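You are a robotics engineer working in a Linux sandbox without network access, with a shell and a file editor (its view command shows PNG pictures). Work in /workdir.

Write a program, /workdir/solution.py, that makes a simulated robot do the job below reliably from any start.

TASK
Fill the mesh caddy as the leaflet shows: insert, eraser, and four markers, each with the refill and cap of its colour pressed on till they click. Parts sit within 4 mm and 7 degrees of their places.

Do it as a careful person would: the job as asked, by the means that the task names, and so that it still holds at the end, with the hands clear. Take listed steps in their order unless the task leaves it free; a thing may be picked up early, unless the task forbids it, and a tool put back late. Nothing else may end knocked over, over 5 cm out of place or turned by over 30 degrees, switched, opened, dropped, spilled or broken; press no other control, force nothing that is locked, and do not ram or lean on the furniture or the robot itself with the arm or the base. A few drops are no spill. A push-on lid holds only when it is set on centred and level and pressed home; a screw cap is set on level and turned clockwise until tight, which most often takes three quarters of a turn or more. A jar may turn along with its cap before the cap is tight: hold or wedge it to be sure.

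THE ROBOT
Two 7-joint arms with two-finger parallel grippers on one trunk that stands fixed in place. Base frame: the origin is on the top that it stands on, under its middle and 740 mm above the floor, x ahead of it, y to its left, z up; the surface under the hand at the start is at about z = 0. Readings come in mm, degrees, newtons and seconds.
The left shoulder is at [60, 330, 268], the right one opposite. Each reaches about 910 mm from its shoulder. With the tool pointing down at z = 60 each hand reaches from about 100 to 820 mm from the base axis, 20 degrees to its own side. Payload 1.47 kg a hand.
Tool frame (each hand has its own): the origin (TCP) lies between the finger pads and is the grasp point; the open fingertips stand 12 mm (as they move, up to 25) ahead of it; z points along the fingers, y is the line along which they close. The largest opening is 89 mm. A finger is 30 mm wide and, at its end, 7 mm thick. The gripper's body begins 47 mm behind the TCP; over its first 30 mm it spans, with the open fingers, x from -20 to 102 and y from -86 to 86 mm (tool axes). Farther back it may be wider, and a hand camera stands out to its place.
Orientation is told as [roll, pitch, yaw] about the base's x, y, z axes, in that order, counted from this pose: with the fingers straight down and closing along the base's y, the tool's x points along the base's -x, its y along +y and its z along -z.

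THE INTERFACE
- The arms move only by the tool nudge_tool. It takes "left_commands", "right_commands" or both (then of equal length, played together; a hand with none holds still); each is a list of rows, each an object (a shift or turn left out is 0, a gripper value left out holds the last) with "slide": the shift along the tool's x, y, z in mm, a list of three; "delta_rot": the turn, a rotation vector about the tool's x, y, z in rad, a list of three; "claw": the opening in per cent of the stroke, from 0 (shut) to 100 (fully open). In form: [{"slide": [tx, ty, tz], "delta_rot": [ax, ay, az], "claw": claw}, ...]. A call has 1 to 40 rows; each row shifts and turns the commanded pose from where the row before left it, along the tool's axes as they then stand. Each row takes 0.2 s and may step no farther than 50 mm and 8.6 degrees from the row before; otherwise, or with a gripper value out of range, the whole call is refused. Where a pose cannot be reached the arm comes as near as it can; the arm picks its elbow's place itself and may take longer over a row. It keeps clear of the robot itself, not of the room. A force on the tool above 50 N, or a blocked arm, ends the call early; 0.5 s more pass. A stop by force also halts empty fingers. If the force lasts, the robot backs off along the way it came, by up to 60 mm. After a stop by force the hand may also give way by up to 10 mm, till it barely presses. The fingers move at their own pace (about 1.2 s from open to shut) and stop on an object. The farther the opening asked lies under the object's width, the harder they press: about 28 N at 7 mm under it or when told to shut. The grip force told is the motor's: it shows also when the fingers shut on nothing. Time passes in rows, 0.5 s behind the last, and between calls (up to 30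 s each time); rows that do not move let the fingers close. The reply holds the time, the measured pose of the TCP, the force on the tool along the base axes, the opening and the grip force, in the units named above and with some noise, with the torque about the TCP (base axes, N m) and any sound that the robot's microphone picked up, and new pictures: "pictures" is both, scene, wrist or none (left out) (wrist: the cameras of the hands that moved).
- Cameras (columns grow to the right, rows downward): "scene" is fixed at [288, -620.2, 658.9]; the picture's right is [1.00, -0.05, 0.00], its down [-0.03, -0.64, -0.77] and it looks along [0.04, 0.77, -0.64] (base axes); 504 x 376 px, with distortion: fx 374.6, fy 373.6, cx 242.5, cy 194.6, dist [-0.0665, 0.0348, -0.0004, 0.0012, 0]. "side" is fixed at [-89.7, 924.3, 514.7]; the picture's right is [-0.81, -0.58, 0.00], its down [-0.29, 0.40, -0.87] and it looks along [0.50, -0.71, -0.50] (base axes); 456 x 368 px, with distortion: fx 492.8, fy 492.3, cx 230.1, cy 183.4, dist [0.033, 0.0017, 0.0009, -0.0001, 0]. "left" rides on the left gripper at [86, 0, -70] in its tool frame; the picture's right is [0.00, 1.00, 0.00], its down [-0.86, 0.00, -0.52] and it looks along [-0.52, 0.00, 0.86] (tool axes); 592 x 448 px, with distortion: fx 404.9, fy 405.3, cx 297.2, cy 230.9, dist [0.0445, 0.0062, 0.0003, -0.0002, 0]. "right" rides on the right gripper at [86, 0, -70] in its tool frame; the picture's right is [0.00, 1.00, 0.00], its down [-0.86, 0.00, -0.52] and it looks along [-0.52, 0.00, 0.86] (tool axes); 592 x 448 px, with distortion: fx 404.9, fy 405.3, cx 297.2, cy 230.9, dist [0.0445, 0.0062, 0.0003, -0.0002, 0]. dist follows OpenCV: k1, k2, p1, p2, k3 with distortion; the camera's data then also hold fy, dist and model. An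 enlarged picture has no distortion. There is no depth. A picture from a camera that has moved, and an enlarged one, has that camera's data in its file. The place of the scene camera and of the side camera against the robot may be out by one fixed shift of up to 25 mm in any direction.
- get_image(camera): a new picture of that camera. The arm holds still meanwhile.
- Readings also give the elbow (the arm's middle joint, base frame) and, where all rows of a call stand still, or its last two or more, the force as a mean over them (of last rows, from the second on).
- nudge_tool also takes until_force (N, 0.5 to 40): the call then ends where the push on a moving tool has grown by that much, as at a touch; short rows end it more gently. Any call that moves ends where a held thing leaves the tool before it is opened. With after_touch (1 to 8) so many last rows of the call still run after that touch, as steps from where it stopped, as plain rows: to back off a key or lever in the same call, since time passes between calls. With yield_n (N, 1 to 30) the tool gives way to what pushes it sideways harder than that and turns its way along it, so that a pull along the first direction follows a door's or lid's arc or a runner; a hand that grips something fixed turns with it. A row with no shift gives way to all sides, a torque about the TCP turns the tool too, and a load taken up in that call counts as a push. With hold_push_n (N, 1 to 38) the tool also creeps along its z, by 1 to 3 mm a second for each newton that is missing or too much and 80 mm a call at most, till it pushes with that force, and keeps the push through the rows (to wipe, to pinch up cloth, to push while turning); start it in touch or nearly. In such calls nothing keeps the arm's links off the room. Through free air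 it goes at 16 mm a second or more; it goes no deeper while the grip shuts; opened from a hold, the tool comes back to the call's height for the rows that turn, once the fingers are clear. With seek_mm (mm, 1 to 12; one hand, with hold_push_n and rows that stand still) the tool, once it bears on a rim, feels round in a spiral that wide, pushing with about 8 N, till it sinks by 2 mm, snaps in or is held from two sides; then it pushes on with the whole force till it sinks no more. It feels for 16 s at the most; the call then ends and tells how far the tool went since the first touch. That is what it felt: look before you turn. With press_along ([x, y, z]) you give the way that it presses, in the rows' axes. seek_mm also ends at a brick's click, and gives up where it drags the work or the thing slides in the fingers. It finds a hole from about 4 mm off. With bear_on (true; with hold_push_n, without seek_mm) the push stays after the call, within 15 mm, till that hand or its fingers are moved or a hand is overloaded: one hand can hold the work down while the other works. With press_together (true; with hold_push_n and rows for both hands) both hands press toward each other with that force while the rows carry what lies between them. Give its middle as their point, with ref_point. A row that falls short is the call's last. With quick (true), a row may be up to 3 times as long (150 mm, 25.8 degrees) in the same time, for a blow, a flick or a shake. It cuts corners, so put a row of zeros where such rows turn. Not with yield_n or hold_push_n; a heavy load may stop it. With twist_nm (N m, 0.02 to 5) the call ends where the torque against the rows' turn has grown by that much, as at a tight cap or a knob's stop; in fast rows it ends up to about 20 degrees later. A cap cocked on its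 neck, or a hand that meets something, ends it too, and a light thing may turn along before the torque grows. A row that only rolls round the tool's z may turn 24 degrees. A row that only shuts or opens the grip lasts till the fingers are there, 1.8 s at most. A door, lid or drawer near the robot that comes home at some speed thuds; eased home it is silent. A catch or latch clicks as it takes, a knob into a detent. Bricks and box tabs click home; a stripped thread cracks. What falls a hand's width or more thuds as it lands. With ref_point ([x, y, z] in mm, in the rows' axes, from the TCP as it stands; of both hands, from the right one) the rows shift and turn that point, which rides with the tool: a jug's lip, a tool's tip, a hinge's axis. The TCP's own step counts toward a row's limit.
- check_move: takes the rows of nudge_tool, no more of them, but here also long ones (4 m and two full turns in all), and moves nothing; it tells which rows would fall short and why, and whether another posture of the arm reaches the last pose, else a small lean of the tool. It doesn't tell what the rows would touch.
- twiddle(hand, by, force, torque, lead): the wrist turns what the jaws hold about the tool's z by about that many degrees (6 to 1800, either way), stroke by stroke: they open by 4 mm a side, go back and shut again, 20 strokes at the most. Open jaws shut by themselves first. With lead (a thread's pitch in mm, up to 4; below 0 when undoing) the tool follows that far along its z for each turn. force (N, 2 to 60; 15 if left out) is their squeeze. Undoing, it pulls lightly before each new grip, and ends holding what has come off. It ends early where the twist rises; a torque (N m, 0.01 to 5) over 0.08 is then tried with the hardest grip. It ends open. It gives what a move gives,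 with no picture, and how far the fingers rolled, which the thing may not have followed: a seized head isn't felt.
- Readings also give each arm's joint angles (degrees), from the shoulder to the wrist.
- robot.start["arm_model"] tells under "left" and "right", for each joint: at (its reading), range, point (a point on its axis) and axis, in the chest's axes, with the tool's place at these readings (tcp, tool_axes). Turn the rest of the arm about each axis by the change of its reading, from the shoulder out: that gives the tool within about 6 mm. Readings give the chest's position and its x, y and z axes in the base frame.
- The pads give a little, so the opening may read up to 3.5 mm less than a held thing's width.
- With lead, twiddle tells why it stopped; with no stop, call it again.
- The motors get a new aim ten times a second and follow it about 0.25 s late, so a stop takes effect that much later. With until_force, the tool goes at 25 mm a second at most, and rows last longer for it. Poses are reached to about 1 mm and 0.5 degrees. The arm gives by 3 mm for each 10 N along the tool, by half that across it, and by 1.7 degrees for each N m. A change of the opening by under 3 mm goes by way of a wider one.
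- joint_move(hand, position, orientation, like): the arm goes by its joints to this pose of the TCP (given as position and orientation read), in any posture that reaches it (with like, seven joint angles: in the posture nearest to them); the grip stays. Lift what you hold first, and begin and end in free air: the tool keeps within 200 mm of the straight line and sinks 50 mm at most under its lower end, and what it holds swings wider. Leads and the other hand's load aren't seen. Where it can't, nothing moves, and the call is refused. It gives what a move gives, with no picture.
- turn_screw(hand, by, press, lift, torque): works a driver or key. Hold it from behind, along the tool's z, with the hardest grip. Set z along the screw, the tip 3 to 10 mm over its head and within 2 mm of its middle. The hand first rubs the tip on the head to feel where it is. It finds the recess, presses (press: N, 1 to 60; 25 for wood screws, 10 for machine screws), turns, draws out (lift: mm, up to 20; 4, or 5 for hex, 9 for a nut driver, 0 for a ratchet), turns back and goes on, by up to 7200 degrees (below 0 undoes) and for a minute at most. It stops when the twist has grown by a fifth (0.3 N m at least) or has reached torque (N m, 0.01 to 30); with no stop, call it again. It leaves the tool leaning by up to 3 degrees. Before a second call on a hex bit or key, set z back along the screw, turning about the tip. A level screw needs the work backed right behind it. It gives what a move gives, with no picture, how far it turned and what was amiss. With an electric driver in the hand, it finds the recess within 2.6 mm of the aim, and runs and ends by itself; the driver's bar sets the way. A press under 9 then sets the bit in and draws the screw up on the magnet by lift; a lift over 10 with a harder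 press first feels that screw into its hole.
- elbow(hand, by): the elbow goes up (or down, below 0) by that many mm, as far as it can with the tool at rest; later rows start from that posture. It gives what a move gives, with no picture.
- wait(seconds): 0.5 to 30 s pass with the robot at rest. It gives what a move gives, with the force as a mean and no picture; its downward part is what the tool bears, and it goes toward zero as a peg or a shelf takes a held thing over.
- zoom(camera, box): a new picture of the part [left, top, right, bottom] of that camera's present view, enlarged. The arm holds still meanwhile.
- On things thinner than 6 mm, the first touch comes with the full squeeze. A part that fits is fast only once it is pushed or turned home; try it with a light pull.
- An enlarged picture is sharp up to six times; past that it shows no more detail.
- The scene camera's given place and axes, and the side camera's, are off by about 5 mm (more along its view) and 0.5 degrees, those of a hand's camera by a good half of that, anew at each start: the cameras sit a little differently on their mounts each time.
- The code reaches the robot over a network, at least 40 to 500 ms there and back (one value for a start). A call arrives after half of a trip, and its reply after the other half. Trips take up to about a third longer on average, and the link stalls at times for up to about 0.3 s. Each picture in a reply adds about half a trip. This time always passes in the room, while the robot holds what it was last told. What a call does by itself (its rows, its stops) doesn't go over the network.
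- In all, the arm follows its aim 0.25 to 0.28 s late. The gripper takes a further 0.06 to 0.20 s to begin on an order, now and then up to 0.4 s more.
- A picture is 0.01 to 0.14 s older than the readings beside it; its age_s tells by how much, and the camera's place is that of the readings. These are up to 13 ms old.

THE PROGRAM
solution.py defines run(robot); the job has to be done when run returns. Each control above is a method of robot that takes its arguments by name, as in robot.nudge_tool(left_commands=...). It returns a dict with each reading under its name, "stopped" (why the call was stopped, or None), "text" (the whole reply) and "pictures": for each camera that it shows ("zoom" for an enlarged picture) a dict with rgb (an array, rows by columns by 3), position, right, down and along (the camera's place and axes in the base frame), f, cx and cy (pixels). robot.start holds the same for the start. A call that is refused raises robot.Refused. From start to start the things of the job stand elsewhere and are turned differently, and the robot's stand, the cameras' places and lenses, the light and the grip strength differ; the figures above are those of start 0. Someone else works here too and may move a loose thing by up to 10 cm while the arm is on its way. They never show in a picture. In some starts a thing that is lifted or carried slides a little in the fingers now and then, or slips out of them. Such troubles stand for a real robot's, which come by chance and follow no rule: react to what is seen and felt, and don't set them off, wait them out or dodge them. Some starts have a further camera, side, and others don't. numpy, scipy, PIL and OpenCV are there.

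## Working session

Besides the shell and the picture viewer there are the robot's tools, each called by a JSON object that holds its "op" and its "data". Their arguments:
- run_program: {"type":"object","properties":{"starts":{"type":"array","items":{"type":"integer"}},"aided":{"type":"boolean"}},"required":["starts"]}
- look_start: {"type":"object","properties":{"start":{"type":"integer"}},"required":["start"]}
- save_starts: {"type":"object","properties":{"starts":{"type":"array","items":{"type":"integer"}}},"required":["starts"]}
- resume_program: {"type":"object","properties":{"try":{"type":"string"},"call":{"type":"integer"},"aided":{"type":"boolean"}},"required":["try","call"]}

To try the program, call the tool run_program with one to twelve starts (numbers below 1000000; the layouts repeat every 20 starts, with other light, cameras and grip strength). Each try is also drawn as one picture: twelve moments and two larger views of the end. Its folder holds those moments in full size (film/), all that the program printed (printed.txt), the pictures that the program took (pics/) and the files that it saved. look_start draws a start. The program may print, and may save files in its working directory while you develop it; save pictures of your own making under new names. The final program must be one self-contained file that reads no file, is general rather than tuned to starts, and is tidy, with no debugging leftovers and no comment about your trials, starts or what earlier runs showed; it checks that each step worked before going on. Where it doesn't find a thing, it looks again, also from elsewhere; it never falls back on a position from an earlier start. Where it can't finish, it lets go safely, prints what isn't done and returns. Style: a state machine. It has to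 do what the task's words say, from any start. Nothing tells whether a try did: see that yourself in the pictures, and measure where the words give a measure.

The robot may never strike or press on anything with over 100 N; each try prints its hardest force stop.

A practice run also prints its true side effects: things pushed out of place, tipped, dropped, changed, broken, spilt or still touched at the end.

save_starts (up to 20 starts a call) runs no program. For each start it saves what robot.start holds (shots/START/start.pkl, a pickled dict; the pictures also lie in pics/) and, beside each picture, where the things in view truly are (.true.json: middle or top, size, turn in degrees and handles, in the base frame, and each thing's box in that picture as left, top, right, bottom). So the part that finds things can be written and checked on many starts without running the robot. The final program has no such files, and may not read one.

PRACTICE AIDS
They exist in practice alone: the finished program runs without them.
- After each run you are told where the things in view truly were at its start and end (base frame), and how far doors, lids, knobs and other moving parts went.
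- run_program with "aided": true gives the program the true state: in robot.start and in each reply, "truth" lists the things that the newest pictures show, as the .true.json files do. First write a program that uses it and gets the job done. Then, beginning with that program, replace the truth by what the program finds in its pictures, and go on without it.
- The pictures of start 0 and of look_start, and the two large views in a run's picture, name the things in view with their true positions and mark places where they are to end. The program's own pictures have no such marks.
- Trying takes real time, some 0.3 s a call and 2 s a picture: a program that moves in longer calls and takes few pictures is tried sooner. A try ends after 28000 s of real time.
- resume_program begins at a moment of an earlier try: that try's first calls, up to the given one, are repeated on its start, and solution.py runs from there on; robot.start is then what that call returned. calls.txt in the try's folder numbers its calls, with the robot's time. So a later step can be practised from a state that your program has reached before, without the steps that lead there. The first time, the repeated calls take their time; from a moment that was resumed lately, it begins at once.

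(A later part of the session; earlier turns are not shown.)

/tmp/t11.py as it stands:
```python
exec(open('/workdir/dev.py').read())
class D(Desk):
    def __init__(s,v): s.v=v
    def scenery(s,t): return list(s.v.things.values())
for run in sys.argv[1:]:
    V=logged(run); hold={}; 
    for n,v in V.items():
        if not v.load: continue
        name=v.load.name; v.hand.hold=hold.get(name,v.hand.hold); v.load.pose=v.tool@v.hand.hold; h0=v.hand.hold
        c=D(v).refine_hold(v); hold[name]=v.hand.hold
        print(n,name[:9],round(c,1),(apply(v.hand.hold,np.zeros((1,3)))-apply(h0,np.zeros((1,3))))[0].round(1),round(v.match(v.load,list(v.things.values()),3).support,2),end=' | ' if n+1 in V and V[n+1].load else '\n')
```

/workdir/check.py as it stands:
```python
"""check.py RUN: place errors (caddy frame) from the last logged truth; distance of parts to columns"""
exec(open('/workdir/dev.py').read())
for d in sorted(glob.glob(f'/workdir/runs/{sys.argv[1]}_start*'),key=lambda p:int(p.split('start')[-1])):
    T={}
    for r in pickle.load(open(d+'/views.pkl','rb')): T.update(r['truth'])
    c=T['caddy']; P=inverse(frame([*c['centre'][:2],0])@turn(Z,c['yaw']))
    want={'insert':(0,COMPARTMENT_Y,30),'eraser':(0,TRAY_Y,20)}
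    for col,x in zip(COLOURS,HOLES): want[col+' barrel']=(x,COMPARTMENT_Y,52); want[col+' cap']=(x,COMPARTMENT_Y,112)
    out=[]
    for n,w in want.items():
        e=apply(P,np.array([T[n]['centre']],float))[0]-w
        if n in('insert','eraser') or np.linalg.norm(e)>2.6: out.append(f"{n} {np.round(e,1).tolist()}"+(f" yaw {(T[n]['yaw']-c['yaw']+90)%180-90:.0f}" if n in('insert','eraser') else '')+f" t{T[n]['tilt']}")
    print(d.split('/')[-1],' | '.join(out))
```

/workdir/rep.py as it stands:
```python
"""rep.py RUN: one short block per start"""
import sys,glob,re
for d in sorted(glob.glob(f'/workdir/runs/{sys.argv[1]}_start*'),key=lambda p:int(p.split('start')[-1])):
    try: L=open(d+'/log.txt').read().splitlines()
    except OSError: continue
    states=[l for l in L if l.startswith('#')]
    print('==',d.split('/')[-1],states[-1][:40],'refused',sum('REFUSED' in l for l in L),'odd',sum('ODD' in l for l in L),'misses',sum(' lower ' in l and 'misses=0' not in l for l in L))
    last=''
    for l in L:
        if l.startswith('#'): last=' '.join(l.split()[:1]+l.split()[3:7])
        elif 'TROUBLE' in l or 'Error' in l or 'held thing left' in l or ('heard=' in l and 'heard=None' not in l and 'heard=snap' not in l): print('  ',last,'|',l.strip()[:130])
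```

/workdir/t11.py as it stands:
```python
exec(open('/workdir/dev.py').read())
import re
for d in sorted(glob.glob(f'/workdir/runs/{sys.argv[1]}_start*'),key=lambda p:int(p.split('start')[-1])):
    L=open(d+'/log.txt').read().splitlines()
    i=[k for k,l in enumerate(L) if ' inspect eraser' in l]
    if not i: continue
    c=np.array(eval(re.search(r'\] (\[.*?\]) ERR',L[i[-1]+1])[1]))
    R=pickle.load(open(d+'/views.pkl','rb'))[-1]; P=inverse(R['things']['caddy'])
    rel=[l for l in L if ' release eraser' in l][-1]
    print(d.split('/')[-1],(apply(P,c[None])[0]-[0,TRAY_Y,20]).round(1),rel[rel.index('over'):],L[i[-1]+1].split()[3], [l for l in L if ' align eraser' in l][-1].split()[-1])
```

{"op": "run_program", "data": {"starts": [1,20,21,22,23,24,25,26,27,28,29,31], "aided": true}}

```text
start 1: the program ran to its end; ended at 743 s after 487 calls; force stops 0; side effects: none; picture: runs/024_start1/film.png
truly, at the start (base frame, mm): mesh caddy middle [361.0, -16.0, 22.0], turned 44.0 degrees; pen insert middle [375.0, -240.0, 26.0], turned 77.0 degrees; board eraser middle [171.0, 399.0, 16.0], turned -180.0 degrees; black marker barrel middle [265.0, 211.0, 10.0], turned 101.0 degrees; red marker barrel middle [324.0, 338.0, 10.0], turned 113.0 degrees; blue marker barrel middle [208.0, 139.0, 10.0], turned 89.0 degrees; green marker barrel middle [398.0, 188.0, 10.0], turned 88.0 degrees; black refill middle [259.0, -274.0, 51.0], turned -82.0 degrees; black pen cap middle [193.0, -274.0, 23.0], turned -93.0 degrees; red refill middle [247.0, -191.0, 51.0], turned -82.0 degrees; red pen cap middle [77.0, -197.0, 23.0], turned 76.0 degrees; blue refill middle [265.0, -315.0, 51.0], turned -82.0 degrees; blue pen cap middle [171.0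, 13.0, 23.0], turned 94.0 degrees; green refill middle [253.0, -232.0, 51.0], turned -82.0 degrees; green pen cap middle [389.0, -444.0, 23.0], turned -116.0 degrees; index card box middle [585.0, -440.0, 45.0], turned -95.0 degrees
truly, at the end (base frame, mm): mesh caddy middle [361.0, -16.0, 22.0], turned 44.0 degrees; pen insert middle [360.0, 27.0, 55.0], turned 44.0 degrees; board eraser middle [171.0, 399.0, 16.0], turned -180.0 degrees; black marker barrel middle [265.0, 211.0, 10.0], turned 101.0 degrees; red marker barrel middle [324.0, 338.0, 10.0], turned 113.0 degrees; blue marker barrel middle [208.0, 139.0, 10.0], turned 89.0 degrees; green marker barrel middle [398.0, 188.0, 10.0], turned 88.0 degrees; black refill middle [259.0, -274.0, 51.0], turned -82.0 degrees; black pen cap middle [193.0, -274.0, 23.0], turned -93.0 degrees; red refill middle [247.0, -191.0, 51.0], turned -82.0 degrees; red pen cap middle [77.0, -197.0, 23.0], turned 76.0 degrees; blue refill middle [265.0, -315.0, 51.0], turned -82.0 degrees; blue pen cap middle [171.0, 13.0, 23.0], turned 94.0 degrees; green refill middle [253.0, -232.0, 51.0], turned -82.0 degrees; green pen cap middle [389.0, -444.0, 23.0], turned -116.0 degrees
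Setback: the right hand was held up.
Setback: the insert is not in the caddy.
Setback: the insert is not where it was.
Setback: the insert is not in the fingers.
Setback: the insert is not in the caddy.
Setback: the insert is nowhere to be seen.
Setback: the insert is nowhere to be seen.
Setback: the insert is nowhere to be seen.
Setback: the insert is nowhere to be seen.
Not done: insert, black barrel, red barrel, blue barrel, green barrel, black refill, red refill, blue refill, green refill, black cap, red cap, blue cap, green cap, eraser.

start 20: the program ran to its end; ended at 1405 s after 850 calls; force stops 0; side effects: none; picture: runs/024_start20/film.png
truly, at the start (base frame, mm): mesh caddy middle [378.0, 79.0, 22.0], turned 40.0 degrees; pen insert middle [274.0, -200.0, 26.0], turned 177.0 degrees; board eraser middle [378.0, 556.0, 16.0], turned 22.0 degrees; black marker barrel middle [359.0, 315.0, 10.0], turned 102.0 degrees; red marker barrel middle [304.0, 459.0, 10.0], turned 106.0 degrees; blue marker barrel middle [294.0, 234.0, 10.0], turned 67.0 degrees; green marker barrel middle [266.0, 378.0, 10.0], turned 87.0 degrees; black refill middle [451.0, -144.0, 51.0], turned -85.0 degrees; black pen cap middle [222.0, 140.0, 23.0], turned 90.0 degrees; red refill middle [444.0, -60.0, 51.0], turned -85.0 degrees; red pen cap middle [237.0, 68.0, 23.0], turned -52.0 degrees; blue refill middle [455.0, -186.0, 51.0], turned -85.0 degrees; blue pen cap middle [388.0, -273.0, 23.0], turned -37.0 degrees; green refill middle [448.0, -102.0, 51.0], turned -85.0 degrees; green pen cap middle [126.0, 34.0, 23.0], turned -62.0 degrees; leaflet middle [614.0, 150.0, 133.0], turned -87.0 degrees
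truly, at the end (base frame, mm): mesh caddy middle [378.0, 79.0, 22.0], turned 40.0 degrees; pen insert middle [357.0, 103.0, 30.0], turned -139.0 degrees; board eraser middle [397.0, 60.0, 20.0], turned -140.0 degrees; black marker barrel middle [316.0, 69.0, 52.0], turned 84.0 degrees; red marker barrel middle [343.0, 91.0, 52.0], turned 83.0 degrees; blue marker barrel middle [370.0, 115.0, 52.0], turned 100.0 degrees; green marker barrel middle [398.0, 140.0, 52.0], turned 146.0 degrees; black refill middle [316.0, 69.0, 80.0], turned -51.0 degrees; black pen cap middle [316.0, 69.0, 112.0], turned 70.0 degrees; red refill middle [343.0, 91.0, 80.0], turned -62.0 degrees; red pen cap middle [343.0, 91.0, 112.0], turned -130.0 degrees; blue refill middle [370.0, 115.0, 80.0], turned -141.0 degrees; blue pen cap middle [370.0, 115.0, 112.0], turned 50.0 degrees; green refill middle [398.0, 140.0, 80.0], turned 40.0 degrees; green pen cap middle [398.0, 140.0, 112.0], turned 84.0 degrees
Setback: the black barrel is nowhere to be seen.
Setback: the green cap is not where it was.
The caddy is filled.

start 21: the program ran to its end; ended at 1240 s after 786 calls; force stops 0; side effects: none; picture: runs/024_start21/film.png
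truly, at the start (base frame, mm): mesh caddy middle [361.0, -16.0, 22.0], turned 44.0 degrees; pen insert middle [375.0, -240.0, 26.0], turned 77.0 degrees; board eraser middle [171.0, 399.0, 16.0], turned -180.0 degrees; black marker barrel middle [265.0, 211.0, 10.0], turned 101.0 degrees; red marker barrel middle [324.0, 338.0, 10.0], turned 113.0 degrees; blue marker barrel middle [208.0, 139.0, 10.0], turned 89.0 degrees; green marker barrel middle [398.0, 188.0, 10.0], turned 88.0 degrees; black refill middle [259.0, -274.0, 51.0], turned -82.0 degrees; black pen cap middle [193.0, -274.0, 23.0], turned -93.0 degrees; red refill middle [247.0, -191.0, 51.0], turned -82.0 degrees; red pen cap middle [77.0, -197.0, 23.0], turned 76.0 degrees; blue refill middle [265.0, -315.0, 51.0], turned -82.0 degrees; blue pen cap middle [171.0, 13.0, 23.0], turned 94.0 degrees; green refill middle [253.0, -232.0, 51.0], turned -82.0 degrees; green pen cap middle [389.0, -444.0, 23.0], turned -116.0 degrees; index card box middle [585.0, -440.0, 45.0], turned -95.0 degrees
truly, at the end (base frame, mm): mesh caddy middle [361.0, -17.0, 22.0], turned 44.0 degrees; pen insert middle [339.0, 7.0, 30.0], turned 45.0 degrees; board eraser middle [380.0, -36.0, 20.0], turned 45.0 degrees; black marker barrel middle [302.0, -31.0, 52.0], turned -151.0 degrees; red marker barrel middle [325.0, -6.0, 52.0], turned -134.0 degrees; blue marker barrel middle [352.0, 18.0, 52.0], turned -121.0 degrees; green marker barrel middle [377.0, 45.0, 52.0], turned -107.0 degrees; black refill middle [302.0, -31.0, 80.0], turned -46.0 degrees; black pen cap middle [302.0, -31.0, 112.0], turned 90.0 degrees; red refill middle [325.0, -6.0, 80.0], turned -63.0 degrees; red pen cap middle [325.0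, -6.0, 112.0], turned 65.0 degrees; blue refill middle [352.0, 18.0, 80.0], turned -30.0 degrees; blue pen cap middle [352.0, 18.0, 112.0], turned 79.0 degrees; green refill middle [377.0, 45.0, 80.0], turned -121.0 degrees; green pen cap middle [377.0, 45.0, 112.0], turned -28.0 degrees
The caddy is filled.

start 22: the program ran to its end; ended at 1179 s after 770 calls; force stops 0; side effects: none; picture: runs/024_start22/film.png
truly, at the start (base frame, mm): mesh caddy middle [327.0, -63.0, 22.0], turned 105.0 degrees; pen insert middle [429.0, -271.0, 26.0], turned -86.0 degrees; board eraser middle [452.0, 212.0, 16.0], turned 138.0 degrees; black marker barrel middle [285.0, 154.0, 10.0], turned 89.0 degrees; red marker barrel middle [336.0, 327.0, 10.0], turned 112.0 degrees; blue marker barrel middle [280.0, 94.0, 10.0], turned 110.0 degrees; green marker barrel middle [297.0, 244.0, 10.0], turned 102.0 degrees; black refill middle [341.0, -279.0, 51.0], turned -84.0 degrees; black pen cap middle [172.0, -325.0, 11.0], turned 74.0 degrees; red refill middle [332.0, -195.0, 51.0], turned -84.0 degrees; red pen cap middle [426.0, -455.0, 23.0], turned -133.0 degrees; blue refill middle [345.0, -320.0, 51.0], turned -84.0 degrees; blue pen cap middle [201.0, -261.0, 23.0], turned 118.0 degrees; green refill middle [337.0, -237.0, 51.0], turned -84.0 degrees; green pen cap middle [135.0, -88.0, 23.0], turned -128.0 degrees; refill rack middle [339.0, -258.0, 18.0], turned -84.0 degrees
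truly, at the end (base frame, mm): mesh caddy middle [327.0, -63.0, 22.0], turned 105.0 degrees; pen insert middle [295.0, -71.0, 30.0], turned -76.0 degrees; board eraser middle [354.0, -55.0, 20.0], turned 105.0 degrees; black marker barrel middle [309.0, -124.0, 52.0], turned -136.0 degrees; red marker barrel middle [299.0, -89.0, 52.0], turned -106.0 degrees; blue marker barrel middle [291.0, -52.0, 52.0], turned -106.0 degrees; green marker barrel middle [283.0, -19.0, 52.0], turned -106.0 degrees; black refill middle [309.0, -124.0, 80.0], turned -46.0 degrees; black pen cap middle [309.0, -124.0, 112.0], turned 149.0 degrees; red refill middle [299.0, -89.0, 80.0], turned -56.0 degrees; red pen cap middle [299.0, -89.0, 112.0], turned -89.0 degrees; blue refill middle [291.0, -52.0, 80.0], turned -77.0 degrees; blue pen cap middle [291.0, -52.0, 112.0], turned 21.0 degrees; green refill middle [283.0, -19.0, 80.0], turned -76.0 degrees; green pen cap middle [283.0, -19.0, 112.0], turned -176.0 degrees
Setback: the right arm finds no way to the work.
The caddy is filled.

start 23: the program ran to its end; ended at 1102 s after 721 calls; force stops 0; side effects: none; picture: runs/024_start23/film.png
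truly, at the start (base frame, mm): mesh caddy middle [351.0, -39.0, 22.0], turned 89.0 degrees; pen insert middle [492.0, -247.0, 26.0], turned -91.0 degrees; board eraser middle [468.0, 170.0, 16.0], turned 68.0 degrees; black marker barrel middle [352.0, 218.0, 10.0], turned 83.0 degrees; red marker barrel middle [320.0, 345.0, 10.0], turned 81.0 degrees; blue marker barrel middle [268.0, 95.0, 10.0], turned 113.0 degrees; green marker barrel middle [222.0, 212.0, 10.0], turned 68.0 degrees; black refill middle [348.0, -300.0, 51.0], turned -95.0 degrees; red refill middle [355.0, -216.0, 51.0], turned -95.0 degrees; red pen cap middle [183.0, 4.0, 23.0], turned 138.0 degrees; blue refill middle [345.0, -342.0, 51.0], turned -95.0 degrees; blue pen cap middle [220.0, -280.0, 23.0], turned -97.0 degrees; green refill middle [352.0, -258.0, 51.0], turned -95.0 degrees; green pen cap middle [248.0, -106.0, 23.0], turned -172.0 degrees; refill rack middle [350.0, -279.0, 18.0], turned -95.0 degrees; leaflet middle [647.0, 27.0, 133.0], turned -89.0 degrees
truly, at the end (base frame, mm): mesh caddy middle [352.0, -39.0, 22.0], turned 89.0 degrees; pen insert middle [319.0, -38.0, 30.0], turned -92.0 degrees; board eraser middle [379.0, -38.0, 20.0], turned 88.0 degrees; black marker barrel middle [318.0, -92.0, 52.0], turned -137.0 degrees; red marker barrel middle [319.0, -56.0, 52.0], turned -107.0 degrees; blue marker barrel middle [320.0, -21.0, 52.0], turned -105.0 degrees; green marker barrel middle [321.0, 16.0, 52.0], turned -62.0 degrees; black refill middle [318.0, -92.0, 80.0], turned -61.0 degrees; black pen cap middle [318.0, -92.0, 112.0], turned 134.0 degrees; red refill middle [319.0, -56.0, 80.0], turned -67.0 degrees; red pen cap middle [319.0, -56.0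, 112.0], turned 166.0 degrees; blue refill middle [320.0, -21.0, 80.0], turned -92.0 degrees; blue pen cap middle [320.0, -21.0, 112.0], turned -22.0 degrees; green refill middle [321.0, 16.0, 80.0], turned -92.0 degrees; green pen cap middle [321.0, 16.0, 112.0], turned 144.0 degrees
The caddy is filled.

start 24: the program ran to its end; ended at 1138 s after 690 calls; force stops 0; side effects: none; picture: runs/024_start24/film.png
truly, at the start (base frame, mm): mesh caddy middle [270.0, 8.0, 22.0], turned 82.0 degrees; pen insert middle [467.0, -136.0, 26.0], turned 89.0 degrees; board eraser middle [486.0, 26.0, 16.0], turned 127.0 degrees; black marker barrel middle [346.0, 202.0, 10.0], turned 90.0 degrees; red marker barrel middle [417.0, 377.0, 10.0], turned 68.0 degrees; blue marker barrel middle [357.0, 148.0, 10.0], turned 90.0 degrees; green marker barrel middle [351.0, 268.0, 10.0], turned 72.0 degrees; black refill middle [349.0, -229.0, 51.0], turned -93.0 degrees; black pen cap middle [109.0, -133.0, 23.0], turned -28.0 degrees; red refill middle [354.0, -145.0, 51.0], turned -93.0 degrees; red pen cap middle [274.0, -280.0, 23.0], turned -83.0 degrees; blue refill middle [347.0, -271.0, 51.0], turned -93.0 degrees; blue pen cap middle [322.0, -441.0, 23.0], turned -79.0 degrees; green refill middle [351.0, -187.0, 51.0], turned -93.0 degrees; green pen cap middle [280.0, -323.0, 23.0], turned 88.0 degrees; refill rack middle [350.0, -208.0, 18.0], turned -93.0 degrees
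truly, at the end (base frame, mm): mesh caddy middle [270.0, 8.0, 22.0], turned 82.0 degrees; pen insert middle [238.0, 13.0, 30.0], turned 82.0 degrees; board eraser middle [296.0, 4.0, 20.0], turned 82.0 degrees; black marker barrel middle [231.0, -41.0, 52.0], turned -158.0 degrees; red marker barrel middle [235.0, -6.0, 52.0], turned -145.0 degrees; blue marker barrel middle [241.0, 30.0, 52.0], turned -128.0 degrees; green marker barrel middle [245.0, 67.0, 52.0], turned -112.0 degrees; black refill middle [231.0, -41.0, 80.0], turned -52.0 degrees; black pen cap middle [231.0, -41.0, 112.0], turned -3.0 degrees; red refill middle [235.0, -6.0, 80.0], turned -73.0 degrees; red pen cap middle [235.0, -6.0, 112.0], turned -16.0 degrees; blue refill middle [241.0, 30.0, 80.0], turned -98.0 degrees; blue pen cap middle [241.0, 30.0, 112.0], turned 20.0 degrees; green refill middle [245.0, 67.0, 80.0], turned -98.0 degrees; green pen cap middle [245.0, 67.0, 112.0], turned -144.0 degrees
The caddy is filled.

start 25: the program ran to its end; ended at 1407 s after 749 calls; force stops 0; side effects: none; picture: runs/024_start25/film.png
truly, at the start (base frame, mm): mesh caddy middle [430.0, 103.0, 22.0], turned -69.0 degrees; pen insert middle [235.0, 140.0, 26.0], turned -153.0 degrees; board eraser middle [511.0, 359.0, 16.0], turned 32.0 degrees; black marker barrel middle [445.0, 258.0, 10.0], turned 102.0 degrees; red marker barrel middle [289.0, 448.0, 10.0], turned 105.0 degrees; blue marker barrel middle [278.0, 271.0, 10.0], turned 96.0 degrees; green marker barrel middle [237.0, 351.0, 10.0], turned 110.0 degrees; black refill middle [343.0, -172.0, 51.0], turned -94.0 degrees; black pen cap middle [127.0, -212.0, 23.0], turned -37.0 degrees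; red refill middle [349.0, -88.0, 51.0], turned -94.0 degrees; red pen cap middle [485.0, -167.0, 23.0], turned -36.0 degrees; blue refill middle [340.0, -214.0, 51.0], turned -94.0 degrees; blue pen cap middle [164.0, -113.0, 23.0], turned -2.0 degrees; green refill middle [346.0, -130.0, 51.0], turned -94.0 degrees; green pen cap middle [439.0, -94.0, 23.0], turned -90.0 degrees; leaflet middle [643.0, 27.0, 133.0], turned -89.0 degrees
truly, at the end (base frame, mm): mesh caddy middle [430.0, 103.0, 22.0], turned -69.0 degrees; pen insert middle [460.0, 113.0, 30.0], turned 111.0 degrees; board eraser middle [403.0, 93.0, 20.0], turned -69.0 degrees; black marker barrel middle [441.0, 164.0, 52.0], turned -70.0 degrees; red marker barrel middle [454.0, 131.0, 52.0], turned -86.0 degrees; blue marker barrel middle [467.0, 97.0, 52.0], turned -85.0 degrees; green marker barrel middle [479.0, 64.0, 52.0], turned 81.0 degrees; black refill middle [441.0, 164.0, 80.0], turned -83.0 degrees; black pen cap middle [441.0, 164.0, 112.0], turned 59.0 degrees; red refill middle [454.0, 131.0, 80.0], turned -75.0 degrees; red pen cap middle [454.0, 131.0, 112.0], turned -13.0 degrees; blue refill middle [467.0, 97.0, 80.0], turned -69.0 degrees; blue pen cap middle [467.0, 97.0, 112.0], turned -146.0 degrees; green refill middle [479.0, 64.0, 80.0], turned -85.0 degrees; green pen cap middle [479.0, 64.0, 112.0], turned -99.0 degrees
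Setback: the black cap is not where it was.
The caddy is filled.

start 26: the program ran to its end; ended at 1153 s after 776 calls; force stops 0; side effects: none; picture: runs/024_start26/film.png
truly, at the start (base frame, mm): mesh caddy middle [382.0, -21.0, 22.0], turned -78.0 degrees; pen insert middle [447.0, -259.0, 26.0], turned -86.0 degrees; board eraser middle [511.0, 240.0, 16.0], turned 61.0 degrees; black marker barrel middle [265.0, 220.0, 10.0], turned 101.0 degrees; red marker barrel middle [287.0, 361.0, 10.0], turned 113.0 degrees; blue marker barrel middle [216.0, 116.0, 10.0], turned 75.0 degrees; green marker barrel middle [325.0, 288.0, 10.0], turned 75.0 degrees; black refill middle [350.0, -266.0, 51.0], turned -90.0 degrees; black pen cap middle [167.0, -296.0, 23.0], turned 107.0 degrees; red refill middle [350.0, -182.0, 51.0], turned -90.0 degrees; red pen cap middle [178.0, -224.0, 23.0], turned 118.0 degrees; blue refill middle [350.0, -308.0, 51.0], turned -90.0 degrees; blue pen cap middle [285.0, -273.0, 23.0], turned 56.0 degrees; green refill middle [350.0, -224.0, 51.0], turned -90.0 degrees; green pen cap middle [440.0, -141.0, 23.0], turned -16.0 degrees; leaflet middle [598.0, -81.0, 133.0], turned -88.0 degrees
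truly, at the end (base frame, mm): mesh caddy middle [381.0, -21.0, 22.0], turned -78.0 degrees; pen insert middle [411.0, -16.0, 30.0], turned -78.0 degrees; board eraser middle [354.0, -25.0, 20.0], turned -78.0 degrees; black marker barrel middle [400.0, 38.0, 52.0], turned -92.0 degrees; red marker barrel middle [408.0, 2.0, 52.0], turned -94.0 degrees; blue marker barrel middle [415.0, -34.0, 52.0], turned -51.0 degrees; green marker barrel middle [423.0, -68.0, 52.0], turned -94.0 degrees; black refill middle [400.0, 38.0, 80.0], turned -80.0 degrees; black pen cap middle [400.0, 38.0, 112.0], turned 179.0 degrees; red refill middle [408.0, 2.0, 80.0], turned -79.0 degrees; red pen cap middle [408.0, 2.0, 112.0], turned -7.0 degrees; blue refill middle [415.0, -34.0, 80.0], turned -51.0 degrees; blue pen cap middle [415.0, -34.0, 112.0], turned -26.0 degrees; green refill middle [423.0, -68.0, 80.0], turned -64.0 degrees; green pen cap middle [423.0, -68.0, 112.0], turned -19.0 degrees
The caddy is filled.

start 27: the program ran to its end; ended at 1249 s after 705 calls; force stops 0; side effects: none; picture: runs/024_start27/film.png
truly, at the start (base frame, mm): mesh caddy middle [278.0, 17.0, 22.0], turned 61.0 degrees; pen insert middle [296.0, -175.0, 26.0], turned 167.0 degrees; board eraser middle [576.0, 242.0, 16.0], turned -101.0 degrees; black marker barrel middle [218.0, 220.0, 10.0], turned 97.0 degrees; red marker barrel middle [318.0, 345.0, 10.0], turned 108.0 degrees; blue marker barrel middle [367.0, 193.0, 10.0], turned 90.0 degrees; green marker barrel middle [417.0, 286.0, 10.0], turned 92.0 degrees; black refill middle [424.0, -254.0, 51.0], turned -98.0 degrees; black pen cap middle [466.0, -77.0, 23.0], turned 25.0 degrees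; red refill middle [435.0, -171.0, 51.0], turned -98.0 degrees; red pen cap middle [404.0, 12.0, 23.0], turned 148.0 degrees; blue refill middle [418.0, -296.0, 51.0], turned -98.0 degrees; blue pen cap middle [128.0, -241.0, 23.0], turned -94.0 degrees; green refill middle [430.0, -213.0, 51.0], turned -98.0 degrees; green pen cap middle [263.0, -312.0, 23.0], turned -155.0 degrees; refill rack middle [427.0, -233.0, 18.0], turned -98.0 degrees
truly, at the end (base frame, mm): mesh caddy middle [278.0, 17.0, 22.0], turned 61.0 degrees; pen insert middle [248.0, 33.0, 30.0], turned -119.0 degrees; board eraser middle [301.0, 5.0, 20.0], turned -119.0 degrees; black marker barrel middle [223.0, -14.0, 52.0], turned -179.0 degrees; red marker barrel middle [239.0, 18.0, 52.0], turned -133.0 degrees; blue marker barrel middle [258.0, 48.0, 52.0], turned -132.0 degrees; green marker barrel middle [275.0, 80.0, 52.0], turned -134.0 degrees; black refill middle [223.0, -14.0, 80.0], turned -45.0 degrees; black pen cap middle [223.0, -14.0, 112.0], turned 42.0 degrees; red refill middle [239.0, 18.0, 80.0], turned -50.0 degrees; red pen cap middle [239.0, 18.0, 112.0], turned 166.0 degrees; blue refill middle [258.0, 48.0, 80.0], turned -120.0 degrees; blue pen cap middle [258.0, 48.0, 112.0], turned -75.0 degrees; green refill middle [275.0, 80.0, 80.0], turned -118.0 degrees; green pen cap middle [275.0, 80.0, 112.0], turned -95.0 degrees
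Setback: the eraser is not where it was.
The caddy is filled.

start 28: the program ran to its end; ended at 1346 s after 785 calls; force stops 0; side effects: none; picture: runs/024_start28/film.png
truly, at the start (base frame, mm): mesh caddy middle [399.0, -167.0, 22.0], turned 170.0 degrees; pen insert middle [226.0, -508.0, 26.0], turned 130.0 degrees; board eraser middle [479.0, 223.0, 16.0], turned -152.0 degrees; black marker barrel middle [392.0, 114.0, 10.0], turned 81.0 degrees; red marker barrel middle [297.0, 225.0, 10.0], turned 85.0 degrees; blue marker barrel middle [214.0, -25.0, 10.0], turned 115.0 degrees; green marker barrel middle [238.0, 144.0, 10.0], turned 107.0 degrees; black refill middle [407.0, -413.0, 51.0], turned -85.0 degrees; black pen cap middle [367.0, -20.0, 23.0], turned 155.0 degrees; red refill middle [399.0, -329.0, 51.0], turned -85.0 degrees; red pen cap middle [322.0, -410.0, 23.0], turned 78.0 degrees; blue refill middle [411.0, -455.0, 51.0], turned -85.0 degrees; blue pen cap middle [438.0, 51.0, 23.0], turned 91.0 degrees; green refill middle [403.0, -371.0, 51.0], turned -85.0 degrees; green pen cap middle [479.0, -320.0, 23.0], turned -37.0 degrees; leaflet middle [625.0, -168.0, 133.0], turned -93.0 degrees
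truly, at the end (base frame, mm): mesh caddy middle [399.0, -167.0, 22.0], turned 170.0 degrees; pen insert middle [393.0, -199.0, 30.0], turned 171.0 degrees; board eraser middle [404.0, -139.0, 20.0], turned 170.0 degrees; black marker barrel middle [447.0, -209.0, 52.0], turned -85.0 degrees; red marker barrel middle [412.0, -202.0, 52.0], turned 4.0 degrees; blue marker barrel middle [376.0, -197.0, 52.0], turned -9.0 degrees; green marker barrel middle [341.0, -191.0, 52.0], turned -19.0 degrees; black refill middle [447.0, -209.0, 80.0], turned -9.0 degrees; black pen cap middle [447.0, -209.0, 112.0], turned 101.0 degrees; red refill middle [412.0, -202.0, 80.0], turned -21.0 degrees; red pen cap middle [412.0, -202.0, 112.0], turned 83.0 degrees; blue refill middle [376.0, -197.0, 80.0], turned -40.0 degrees; blue pen cap middle [376.0, -197.0, 112.0], turned 62.0 degrees; green refill middle [341.0, -191.0, 80.0], turned -55.0 degrees; green pen cap middle [341.0, -191.0, 112.0], turned 105.0 degrees
Setback: the black cap is not where it was.
The caddy is filled.

start 29: the program ran to its end; ended at 1177 s after 709 calls; force stops 0; side effects: none; picture: runs/024_start29/film.png
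truly, at the start (base frame, mm): mesh caddy middle [198.0, -78.0, 22.0], turned 5.0 degrees; pen insert middle [453.0, -219.0, 26.0], turned -113.0 degrees; board eraser middle [461.0, 317.0, 16.0], turned -176.0 degrees; black marker barrel middle [379.0, 215.0, 10.0], turned 100.0 degrees; red marker barrel middle [197.0, 314.0, 10.0], turned 115.0 degrees; blue marker barrel middle [327.0, 154.0, 10.0], turned 80.0 degrees; green marker barrel middle [206.0, 227.0, 10.0], turned 82.0 degrees; black refill middle [340.0, -280.0, 51.0], turned -68.0 degrees; black pen cap middle [336.0, -31.0, 23.0], turned -54.0 degrees; red refill middle [309.0, -202.0, 51.0], turned -68.0 degrees; red pen cap middle [416.0, 59.0, 23.0], turned -161.0 degrees; blue refill middle [356.0, -319.0, 51.0], turned -68.0 degrees; blue pen cap middle [243.0, 73.0, 23.0], turned -11.0 degrees; green refill middle [324.0, -241.0, 51.0], turned -68.0 degrees; green pen cap middle [241.0, -310.0, 23.0], turned -100.0 degrees; leaflet middle [628.0, 32.0, 133.0], turned -93.0 degrees
truly, at the end (base frame, mm): mesh caddy middle [198.0, -78.0, 22.0], turned 5.0 degrees; pen insert middle [196.0, -47.0, 30.0], turned -175.0 degrees; board eraser middle [200.0, -107.0, 20.0], turned -175.0 degrees; black marker barrel middle [142.0, -51.0, 52.0], turned 48.0 degrees; red marker barrel middle [177.0, -48.0, 52.0], turned 31.0 degrees; blue marker barrel middle [214.0, -45.0, 52.0], turned -40.0 degrees; green marker barrel middle [250.0, -42.0, 52.0], turned -117.0 degrees; black refill middle [142.0, -51.0, 80.0], turned -12.0 degrees; black pen cap middle [142.0, -51.0, 112.0], turned -33.0 degrees; red refill middle [177.0, -48.0, 80.0], turned -37.0 degrees; red pen cap middle [177.0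, -48.0, 112.0], turned -157.0 degrees; blue refill middle [214.0, -45.0, 80.0], turned 4.0 degrees; blue pen cap middle [214.0, -45.0, 112.0], turned -21.0 degrees; green refill middle [250.0, -42.0, 80.0], turned 23.0 degrees; green pen cap middle [250.0, -42.0, 112.0], turned -107.0 degrees
The caddy is filled.

start 31: the program ran to its end; ended at 1252 s after 715 calls; force stops 0; side effects: none; picture: runs/024_start31/film.png
truly, at the start (base frame, mm): mesh caddy middle [352.0, -66.0, 22.0], turned 166.0 degrees; pen insert middle [439.0, -271.0, 26.0], turned 59.0 degrees; board eraser middle [134.0, 68.0, 16.0], turned -145.0 degrees; black marker barrel middle [275.0, 106.0, 10.0], turned 84.0 degrees; red marker barrel middle [257.0, 243.0, 10.0], turned 103.0 degrees; blue marker barrel middle [433.0, 69.0, 10.0], turned 77.0 degrees; green marker barrel middle [389.0, 168.0, 10.0], turned 106.0 degrees; black refill middle [326.0, -303.0, 51.0], turned -91.0 degrees; black pen cap middle [235.0, -392.0, 23.0], turned -147.0 degrees; red refill middle [327.0, -219.0, 51.0], turned -91.0 degrees; red pen cap middle [112.0, -420.0, 23.0], turned 45.0 degrees; blue refill middle [326.0, -345.0, 51.0], turned -91.0 degrees; blue pen cap middle [420.0, -498.0, 23.0], turned -44.0 degrees; green refill middle [326.0, -261.0, 51.0], turned -91.0 degrees; green pen cap middle [196.0, -111.0, 23.0], turned 55.0 degrees; refill rack middle [326.0, -282.0, 18.0], turned -91.0 degrees
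truly, at the end (base frame, mm): mesh caddy middle [352.0, -66.0, 22.0], turned 166.0 degrees; pen insert middle [343.0, -98.0, 30.0], turned -13.0 degrees; board eraser middle [358.0, -38.0, 20.0], turned 166.0 degrees; black marker barrel middle [396.0, -110.0, 52.0], turned 30.0 degrees; red marker barrel middle [361.0, -101.0, 52.0], turned 16.0 degrees; blue marker barrel middle [327.0, -93.0, 52.0], turned 1.0 degrees; green marker barrel middle [291.0, -85.0, 52.0], turned 14.0 degrees; black refill middle [396.0, -110.0, 80.0], turned -16.0 degrees; black pen cap middle [396.0, -110.0, 112.0], turned -145.0 degrees; red refill middle [361.0, -101.0, 80.0], turned -16.0 degrees; red pen cap middle [361.0, -101.0, 112.0], turned -89.0 degrees; blue refill middle [327.0, -93.0, 80.0], turned -104.0 degrees; blue pen cap middle [327.0, -93.0, 112.0], turned 63.0 degrees; green refill middle [291.0, -85.0, 80.0], turned -106.0 degrees; green pen cap middle [291.0, -85.0, 112.0], turned 162.0 degrees
The caddy is filled.
```

```bash
cd /workdir && python3 rep.py 024 | cut -c1-150; python3 check.py 024 | cut -c1-230; sed -n '/^#5[0-9] /,/^#2[5-9][0-9] /p' runs/024_start1/log.txt | grep -v ODD | cut -c1-190 | head -60
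```

```text
== 024_start1 #486 t=733.0 r=782 give_up insert right  refused 0 odd 14 misses 8
   #81 lift insert right w=45.9 | #83 nudge_tool t=126.6 stopped=stopped in row 6 (right hand): the held thing left the tool; the commanded pose is no
   #81 lift insert right w=45.9 | TROUBLE the right hand was held up
   #83 revisit insert right w=0.1 | TROUBLE the insert is not in the caddy
   #126 approach insert right w=89.0 | TROUBLE the insert is not where it was
   #245 align insert right w=46.0 | TROUBLE the insert is not in the fingers
   #249 revisit insert right w=56.0 | TROUBLE the insert is not in the caddy
   #256 survey insert right w=88.7 | TROUBLE the insert is nowhere to be seen
   #314 survey insert right w=56.2 | TROUBLE the insert is nowhere to be seen
   #371 survey insert right w=56.3 | TROUBLE the insert is nowhere to be seen
   #430 survey insert right w=55.9 | TROUBLE the insert is nowhere to be seen
== 024_start20 #848 t=1399.2 r=1322 finish eraser left  refused 0 odd 20 misses 2
   #1 survey | TROUBLE the black barrel is nowhere to be seen
   #556 approach green cap right | TROUBLE the green cap is not where it was
== 024_start21 #783 t=1233.1 r=1221 finish eraser left  refused 0 odd 9 misses 4
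== 024_start22 #758 t=1173.5 r=1176 finish eraser left  refused 10 odd 12 misses 3
   #650 approach black cap right | TROUBLE the right arm finds no way to the work
== 024_start23 #718 t=1094.8 r=1109 finish eraser left  refused 0 odd 7 misses 3
== 024_start24 #687 t=1129.8 r=1123 finish eraser right refused 0 odd 9 misses 2
== 024_start25 #747 t=1400.6 r=1284 finish eraser left  refused 0 odd 11 misses 1
   #473 approach black cap right | TROUBLE the black cap is not where it was
== 024_start26 #773 t=1146.4 r=1150 finish eraser left  refused 0 odd 9 misses 5
== 024_start27 #702 t=1241.1 r=1159 finish eraser left  refused 0 odd 7 misses 0
   #645 approach eraser left w=88.7 | TROUBLE the eraser is not where it was
== 024_start28 #783 t=1338.8 r=1247 finish eraser left  refused 0 odd 12 misses 1
   #497 approach black cap right | TROUBLE the black cap is not where it was
== 024_start29 #707 t=1171.1 r=1126 finish eraser left  refused 0 odd 10 misses 0
== 024_start31 #712 t=1245.0 r=1183 finish eraser right refused 0 odd 10 misses 0
024_start1 insert [29.2, -0.8, 25.0] yaw 0 t20 | eraser [151.6, 460.0, -4.0] yaw -44 t0 | black barrel [142.6, 197.6, -42.0] t90 | black cap [-246.1, -101.3, -89.0] t0 | red barrel [237.3, 247.9, -42.0] t90 | red cap [-312.0, 34.7
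024_start20 insert [-0.7, -0.5, 0.0] yaw 1 t0 | eraser [2.3, 2.7, 0.0] yaw 0 t0
024_start21 insert [0.8, 0.1, 0.0] yaw 1 t0 | eraser [0.5, 2.6, 0.0] yaw 1 t0
024_start22 insert [0.6, 0.6, 0.0] yaw -1 t0 | eraser [0.7, 1.3, 0.0] yaw 0 t0
024_start23 insert [0.4, 0.6, 0.0] yaw -1 t0 | eraser [1.5, 2.5, 0.0] yaw -1 t0
024_start24 insert [0.5, -0.0, 0.0] yaw 0 t0 | eraser [-0.3, 3.2, 0.0] yaw 0 t0
024_start25 insert [1.4, -0.8, 0.0] yaw 0 t0 | eraser [-0.3, 0.7, 0.0] yaw 0 t0
024_start26 insert [1.3, -2.0, 0.0] yaw 0 t0 | eraser [-1.7, 2.3, 0.0] yaw 0 t0
024_start27 insert [-0.6, 1.6, 0.0] yaw 0 t0 | eraser [0.7, 3.6, 0.0] yaw 0 t0
024_start28 insert [0.4, 0.2, 0.0] yaw 1 t0 | eraser [-0.1, 1.1, 0.0] yaw 0 t0
024_start29 insert [0.7, -1.3, 0.0] yaw 0 t0 | eraser [-0.5, 0.4, 0.0] yaw 0 t0
024_start31 insert [1.0, 0.8, 0.0] yaw 1 t0 | eraser [1.0, 0.9, 0.0] yaw 0 t0
#56 t=84.1 r=83 choose insert right w=88.6 F=[-0.1,0.0,-0.9]
#56 t=84.1 r=89 measure insert right w=88.6 F=[-0.1,0.0,-0.9]
    v15 refine caddy [0.92,1.00] [360.2,-16.9,22.7] ERR[-0.8,-0.9,0.7] yaw 0.2 tilt 0
#65 t=98.7 r=103 approach insert right w=88.6 F=[-0.1,-0.5,-0.9]
    v16 review moved green cap ERR[-2.9,-1.0,-0.5] tilt 0.0/0 -> ERR[-0.6,-0.6,-0.5] tilt 0.0/0
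    v17 refine insert [1.00,1.00] [374.2,-240.7,26.0] ERR[-0.8,-0.7,-0.0] yaw -0.3 tilt 0
#73 t=112.2 r=113 grip insert right w=56.1 F=[1.3,-0.6,-0.4]
    settle [0.3,0.1,0.3]
#81 t=122.8 r=121 lift insert right w=45.9 F=[0.5,0.0,0.4] lean=-15
    #83 nudge_tool t=126.6 stopped=stopped in row 6 (right hand): the held thing left the tool; the commanded pose is now the measured one heard=None
  TROUBLE the right hand was held up
#83 t=126.6 r=124 recover insert right w=0.1 F=[0.2,-0.1,-0.1]
#83 t=126.6 r=124 choose insert right w=0.1 F=[0.2,-0.1,-0.1]
#83 t=126.6 r=124 revisit insert right w=0.1 F=[0.2,-0.1,-0.1]
    v19 refine insert [0.31,1.00] [337.7,6.4,30.0] ERR[-36.3,252.4,4.0] yaw -33.8 tilt 0
  TROUBLE the insert is not in the caddy
#92 t=138.0 r=136 recover insert right w=89.0 F=[1.2,-0.3,0.2]
#92 t=138.0 r=136 survey insert right w=89.0 F=[1.2,-0.3,0.2]
    search 6 unknown []
#113 t=168.2 r=168 choose insert right w=89.0 F=[0.8,-0.4,0.5]
#113 t=168.2 r=171 measure insert right w=89.0 F=[0.8,-0.4,0.5]
    v28 refine caddy [0.99,1.00] [360.1,-16.8,22.7] ERR[-0.9,-0.8,0.7] yaw 0.2 tilt 0
#126 t=195.2 r=196 approach insert right w=89.0 F=[-0.1,0.3,-0.9]
    v29 review moved black cap ERR[-2.9,-0.4,-0.5] tilt 0.0/0 -> ERR[-0.7,-0.6,-0.5] tilt 0.0/0
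    v30 gone ['insert']
    search 1 unknown []
  TROUBLE the insert is not where it was
#134 t=207.7 r=208 recover insert right w=56.0 F=[-0.1,0.6,-0.6]
#135 t=210.0 r=209 choose insert right w=56.0 F=[0.0,-0.4,-0.6]
#135 t=210.0 r=210 measure insert right w=56.0 F=[0.0,-0.4,-0.6]
    v32 review moved green barrel ERR[-2.3,-4.6,0.3] tilt 90.0/90 -> ERR[-0.8,1.0,0.3] tilt 90.0/90
    v33 refine caddy [0.94,1.00] [360.0,-16.8,22.7] ERR[-1.0,-0.8,0.7] yaw 0.2 tilt 0
#145 t=227.4 r=225 approach insert right w=88.8 F=[0.6,-0.4,0.1]
    v35 refine insert [0.79,1.00] [426.5,-258.8,26.0] ERR[-8.5,-35.8,-0.0] yaw 0.1 tilt 0
#153 t=239.8 r=234 grip insert right w=55.9 F=[-0.2,0.2,0.2]
    settle [-0.4,0.1,-0.0]
#162 t=251.2 r=242 lift insert right w=46.0 F=[0.7,-0.4,0.0] lean=-15
#164 t=254.7 r=248 carry insert right w=46.0 F=[0.5,0.1,-0.5]
    v36 hold 0.23 change [0.1,0.1,-0.0] before ERR[-26.4,-25.9,0.1] yaw 0.2 tilt 0 after ERR[-26.4,-25.8,-0.0] yaw 0.2 tilt 0
    v37 hold 0.05 change [0.0,0.0,0.0] before ERR[-25.8,-25.8,0.4] yaw 0.2 tilt 0 after ERR[-25.8,-25.7,0.4] yaw 0.2 tilt 0
#172 t=264.7 r=262 align insert right w=46.0 F=[-0.2,0.4,-1.1] lean=-15
    v38 hold 0.03 change [-0.0,0.0,0.0] before ERR[-26.2,-25.7,0.5] yaw 0.2 tilt 0 after ERR[-26.2,-25.7,0.5] yaw 0.2 tilt 0
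    settle [0.2,0.1,0.4]
#176 t=267.8 r=269 lower insert right w=46.0 F=[0.1,-0.4,-0.3] over=45.5 misses=0
    #177 nudge_tool t=270.4 stopped=stopped in row 10 (right hand): the force on the tool changed by as much as was asked; the commanded pose now  heard=None
#178 t=271.3 r=274 align insert right w=46.0 F=[0.3,0.4,-1.7] lean=-15
    v39 hold 0.02 change [-0.0,0.0,0.0] before ERR[-26.5,-25.0,-0.3] yaw 0.2 tilt 0 after ERR[-26.5,-25.0,-0.3] yaw 0.2 tilt 0
    settle [-0.1,-0.0,0.2]
#184 t=276.3 r=284 lower insert right w=46.0 F=[0.4,-0.2,-0.7] over=45.7 misses=1
    #185 nudge_tool t=278.7 stopped=stopped in row 9 (right hand): the force on the tool changed by as much as was asked; the commanded pose now l heard=None
#186 t=279.6 r=289 align insert right w=46.0 F=[-0.3,0.3,-0.3] lean=-15
    v40 hold 0.01 change [-0.0,0.0,0.0] before ERR[-26.2,-25.3,-0.8] yaw 0.1 tilt 1 after ERR[-26.2,-25.3,-0.8] yaw 0.1 tilt 1
    settle [-0.0,0.3,0.6]
#193 t=285.6 r=298 lower insert right w=46.0 F=[-0.1,0.0,-0.8] over=45.4 misses=2
    #194 nudge_tool t=287.8 stopped=stopped in row 9 (right hand): the force on the tool changed by as much as was asked; the commanded pose now l heard=None
#195 t=288.8 r=301 align insert right w=46.0 F=[0.1,-0.3,-0.7] lean=-15
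    v41 hold 0.01 change [-0.0,0.0,0.0] before ERR[-26.1,-25.1,0.4] yaw 0.4 tilt 0 after ERR[-26.1,-25.1,0.4] yaw 0.4 tilt 0
    settle [-0.2,-0.2,0.1]
#203 t=295.9 r=312 lower insert right w=46.0 F=[0.4,0.0,-0.6] over=45.8 misses=3
    #204 nudge_tool t=298.2 stopped=stopped in row 9 (right hand): the force on the tool changed by as much as was asked; the commanded pose now l heard=None
```

```bash
cd /workdir && python3 t11.py 024; for s in 20 21 23 24 27; do grep -A40 " carry eraser" runs/024_start$s/log.txt | grep -E "lower|release|hold|stopped" | cut -c1-135 | tail -7; echo; done; grep -c "" runs/024_start20/log.txt; head -14 runs/024_start20/log.txt | cut -c1-160
```

```text
024_start20 [2.  3.3 0.1] over=10.5 misses=2 [0.99,0.51] lean=-15
024_start21 [0.1 2.1 0.6] over=12.1 misses=4 [0.99,0.73] lean=-29
024_start22 [0.4 1.1 0.3] over=9.6 misses=0 [0.99,0.50] lean=-19
024_start23 [1.2 1.7 1. ] over=11.0 misses=2 [0.98,0.51] lean=-15
024_start24 [-0.6  2.8  0.2] over=9.8 misses=2 [1.00,0.52] lean=-0
024_start25 [-0.5  0.2  0. ] over=10.9 misses=1 [0.98,0.51] lean=-15
024_start26 [-1.3  2.1  0.2] over=9.7 misses=5 [1.00,0.51] lean=-15
024_start27 [0.4 2.2 0.2] over=10.5 misses=0 [1.00,0.52] lean=0
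024_start28 [ 0.2  0.9 -0. ] over=8.1 misses=0 [1.00,0.53] lean=0
024_start29 [-0.8  1.4  0.2] over=11.3 misses=0 [0.98,0.51] lean=-15
024_start31 [0.9 0.6 0.2] over=10.6 misses=0 [0.99,0.51] lean=-15
    v142 hold 0.05 change [0.0,-0.0,0.0] before ERR[-0.0,-0.1,0.7] yaw 0.4 tilt 21 after ERR[-0.0,-0.1,0.7] yaw 0.4 tilt 21
#835 t=1377.7 r=1303 lower eraser left w=50.1 F=[0.0,0.0,-0.8] over=25.6 misses=1
    #836 nudge_tool t=1381.3 stopped=stopped in row 15 (left hand): the force on the tool changed by as much as was asked; the commande
    v143 hold 0.05 change [0.0,-0.0,0.0] before ERR[-0.1,-0.1,0.2] yaw -0.3 tilt 22 after ERR[-0.1,-0.2,0.2] yaw -0.3 tilt 22
#842 t=1387.6 r=1312 lower eraser left w=50.1 F=[0.9,-0.9,0.3] over=26.4 misses=2
    #843 nudge_tool t=1392.1 stopped=stopped in row 17 (left hand): the force on the tool changed by as much as was asked; the commande
#843 t=1392.1 r=1316 release eraser left w=50.1 F=[-0.9,0.4,0.4] over=10.5 misses=2

    #761 nudge_tool t=1203.7 stopped=stopped in row 14 (left hand): the force on the tool changed by as much as was asked; the commande
    v118 hold 0.14 change [-0.0,0.0,-0.0] before ERR[0.3,-0.3,-0.4] yaw -0.3 tilt 26 after ERR[0.3,-0.2,-0.4] yaw -0.3 tilt 26
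#765 t=1207.9 r=1196 lower eraser left w=49.8 F=[0.3,0.2,-0.9] over=25.9 misses=3
    #766 nudge_tool t=1211.4 stopped=stopped in row 14 (left hand): the force on the tool changed by as much as was asked; the commande
    v119 hold 0.07 change [-0.0,0.0,-0.0] before ERR[0.3,-0.6,0.3] yaw -0.3 tilt 26 after ERR[0.3,-0.6,0.3] yaw -0.4 tilt 26
#776 t=1221.6 r=1210 lower eraser left w=49.8 F=[0.0,-0.9,-0.3] over=26.3 misses=4
#778 t=1226.3 r=1214 release eraser left w=49.8 F=[-0.8,2.2,1.3] over=12.1 misses=4

    v109 hold 0.05 change [0.0,-0.0,0.0] before ERR[0.1,0.7,0.2] yaw 0.2 tilt 22 after ERR[0.1,0.7,0.2] yaw 0.2 tilt 22
#706 t=1075.2 r=1089 lower eraser left w=50.0 F=[0.4,0.0,-1.0] over=26.1 misses=1
    #707 nudge_tool t=1079.1 stopped=stopped in row 16 (left hand): the force on the tool changed by as much as was asked; the commande
    v110 hold 0.04 change [0.0,-0.0,0.0] before ERR[0.1,0.7,-0.2] yaw 0.3 tilt 22 after ERR[0.1,0.7,-0.2] yaw 0.3 tilt 22
#712 t=1084.0 r=1097 lower eraser left w=50.0 F=[0.3,0.3,-0.1] over=26.0 misses=2
    #713 nudge_tool t=1088.0 stopped=stopped in row 17 (left hand): the force on the tool changed by as much as was asked; the commande
#713 t=1088.0 r=1101 release eraser left w=50.0 F=[-1.2,0.5,-0.1] over=11.0 misses=2

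    v108 hold 0.04 change [-0.0,0.0,0.0] before ERR[0.2,-0.5,0.0] yaw 0.4 tilt 22 after ERR[0.2,-0.5,0.0] yaw 0.4 tilt 22
#673 t=1106.6 r=1102 lower eraser right w=49.8 F=[0.5,-0.6,0.2] over=26.0 misses=1
    #674 nudge_tool t=1110.9 stopped=stopped in row 17 (right hand): the force on the tool changed by as much as was asked; the command
    v109 hold 0.09 change [-0.0,0.1,-0.0] before ERR[0.6,-0.1,-0.6] yaw 0.2 tilt 22 after ERR[0.5,-0.1,-0.7] yaw 0.2 tilt 22
#681 t=1118.2 r=1113 lower eraser right w=49.8 F=[-0.2,0.1,-0.6] over=26.1 misses=2
    #682 nudge_tool t=1122.6 stopped=stopped in row 17 (right hand): the force on the tool changed by as much as was asked; the command
#682 t=1122.6 r=1117 release eraser right w=49.8 F=[-0.8,0.9,-0.7] over=9.8 misses=2

    v110 hold 0.21 change [-0.1,-0.1,0.0] before ERR[-0.4,-0.8,0.1] yaw -0.0 tilt 22 after ERR[-0.5,-0.8,0.2] yaw -0.0 tilt 22
    v111 hold 0.08 change [-0.0,-0.0,0.0] before ERR[-0.5,-0.9,0.0] yaw -0.0 tilt 22 after ERR[-0.5,-1.0,0.1] yaw -0.0 tilt 22
    v112 hold 0.10 change [-0.0,-0.1,0.0] before ERR[-0.1,-1.2,-0.1] yaw -0.0 tilt 22 after ERR[-0.1,-1.1,-0.0] yaw -0.1 tilt 22
#696 t=1228.3 r=1149 lower eraser left w=49.8 F=[0.9,0.4,-0.2] over=25.7 misses=0
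    #697 nudge_tool t=1232.8 stopped=stopped in row 17 (left hand): the force on the tool changed by as much as was asked; the commande
#697 t=1232.8 r=1153 release eraser left w=49.8 F=[-0.9,0.6,0.2] over=10.5 misses=0

390
#1 t=0.8 r=1 survey 
    search 6 unknown ['black barrel']
    #26 ODD joint_move 12.9s from [69.0,-48.0,2.0,142.0,-19.0,79.0,74.0] like [73.0,-65.0,0.0,149.0,-11.0,92.0,72.0] got [69.0,-65.0,2.0,149.0,-10.0,91.0,70.0]
    search 10 unknown ['black barrel']
    #41 ODD joint_move 8.4s from [-71.0,-60.0,-2.0,149.0,14.0,91.0,-71.0] like [34.0,2.0,0.0,92.0,6.0,94.0,-146.0] got [27.0,2.0,7.0,92.0,5.0,94.0,-146.0]
    #53 ODD joint_move 2.5s from [-10.0,-8.0,-1.0,98.0,-2.0,88.0,-122.0] like [34.0,2.0,0.0,92.0,6.0,94.0,-146.0] got [14.0,2.0,20.0,92.0,4.0,94.0,-146.0]
    search 16 unknown ['black barrel']
  TROUBLE the black barrel is nowhere to be seen
#61 t=108.7 r=131 recover 
#61 t=108.7 r=131 survey 
    #62 ODD joint_move 7.5s from [-59.0,-50.0,1.0,149.0,25.0,55.0,-72.0] like [-43.0,-69.0,0.0,156.0,22.0,71.0,-46.0] got [-43.0,-70.0,0.0,156.0,22.0,71.0,-46.0
    search 6 unknown ['black barrel']
    #83 ODD joint_move 5.0s from [69.0,-48.0,2.0,143.0,-19.0,79.0,74.0] like [73.0,-65.0,0.0,149.0,-11.0,92.0,72.0] got [69.0,-65.0,2.0,150.0,-10.0,91.0,70.0]
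    search 10 unknown ['black barrel']
```

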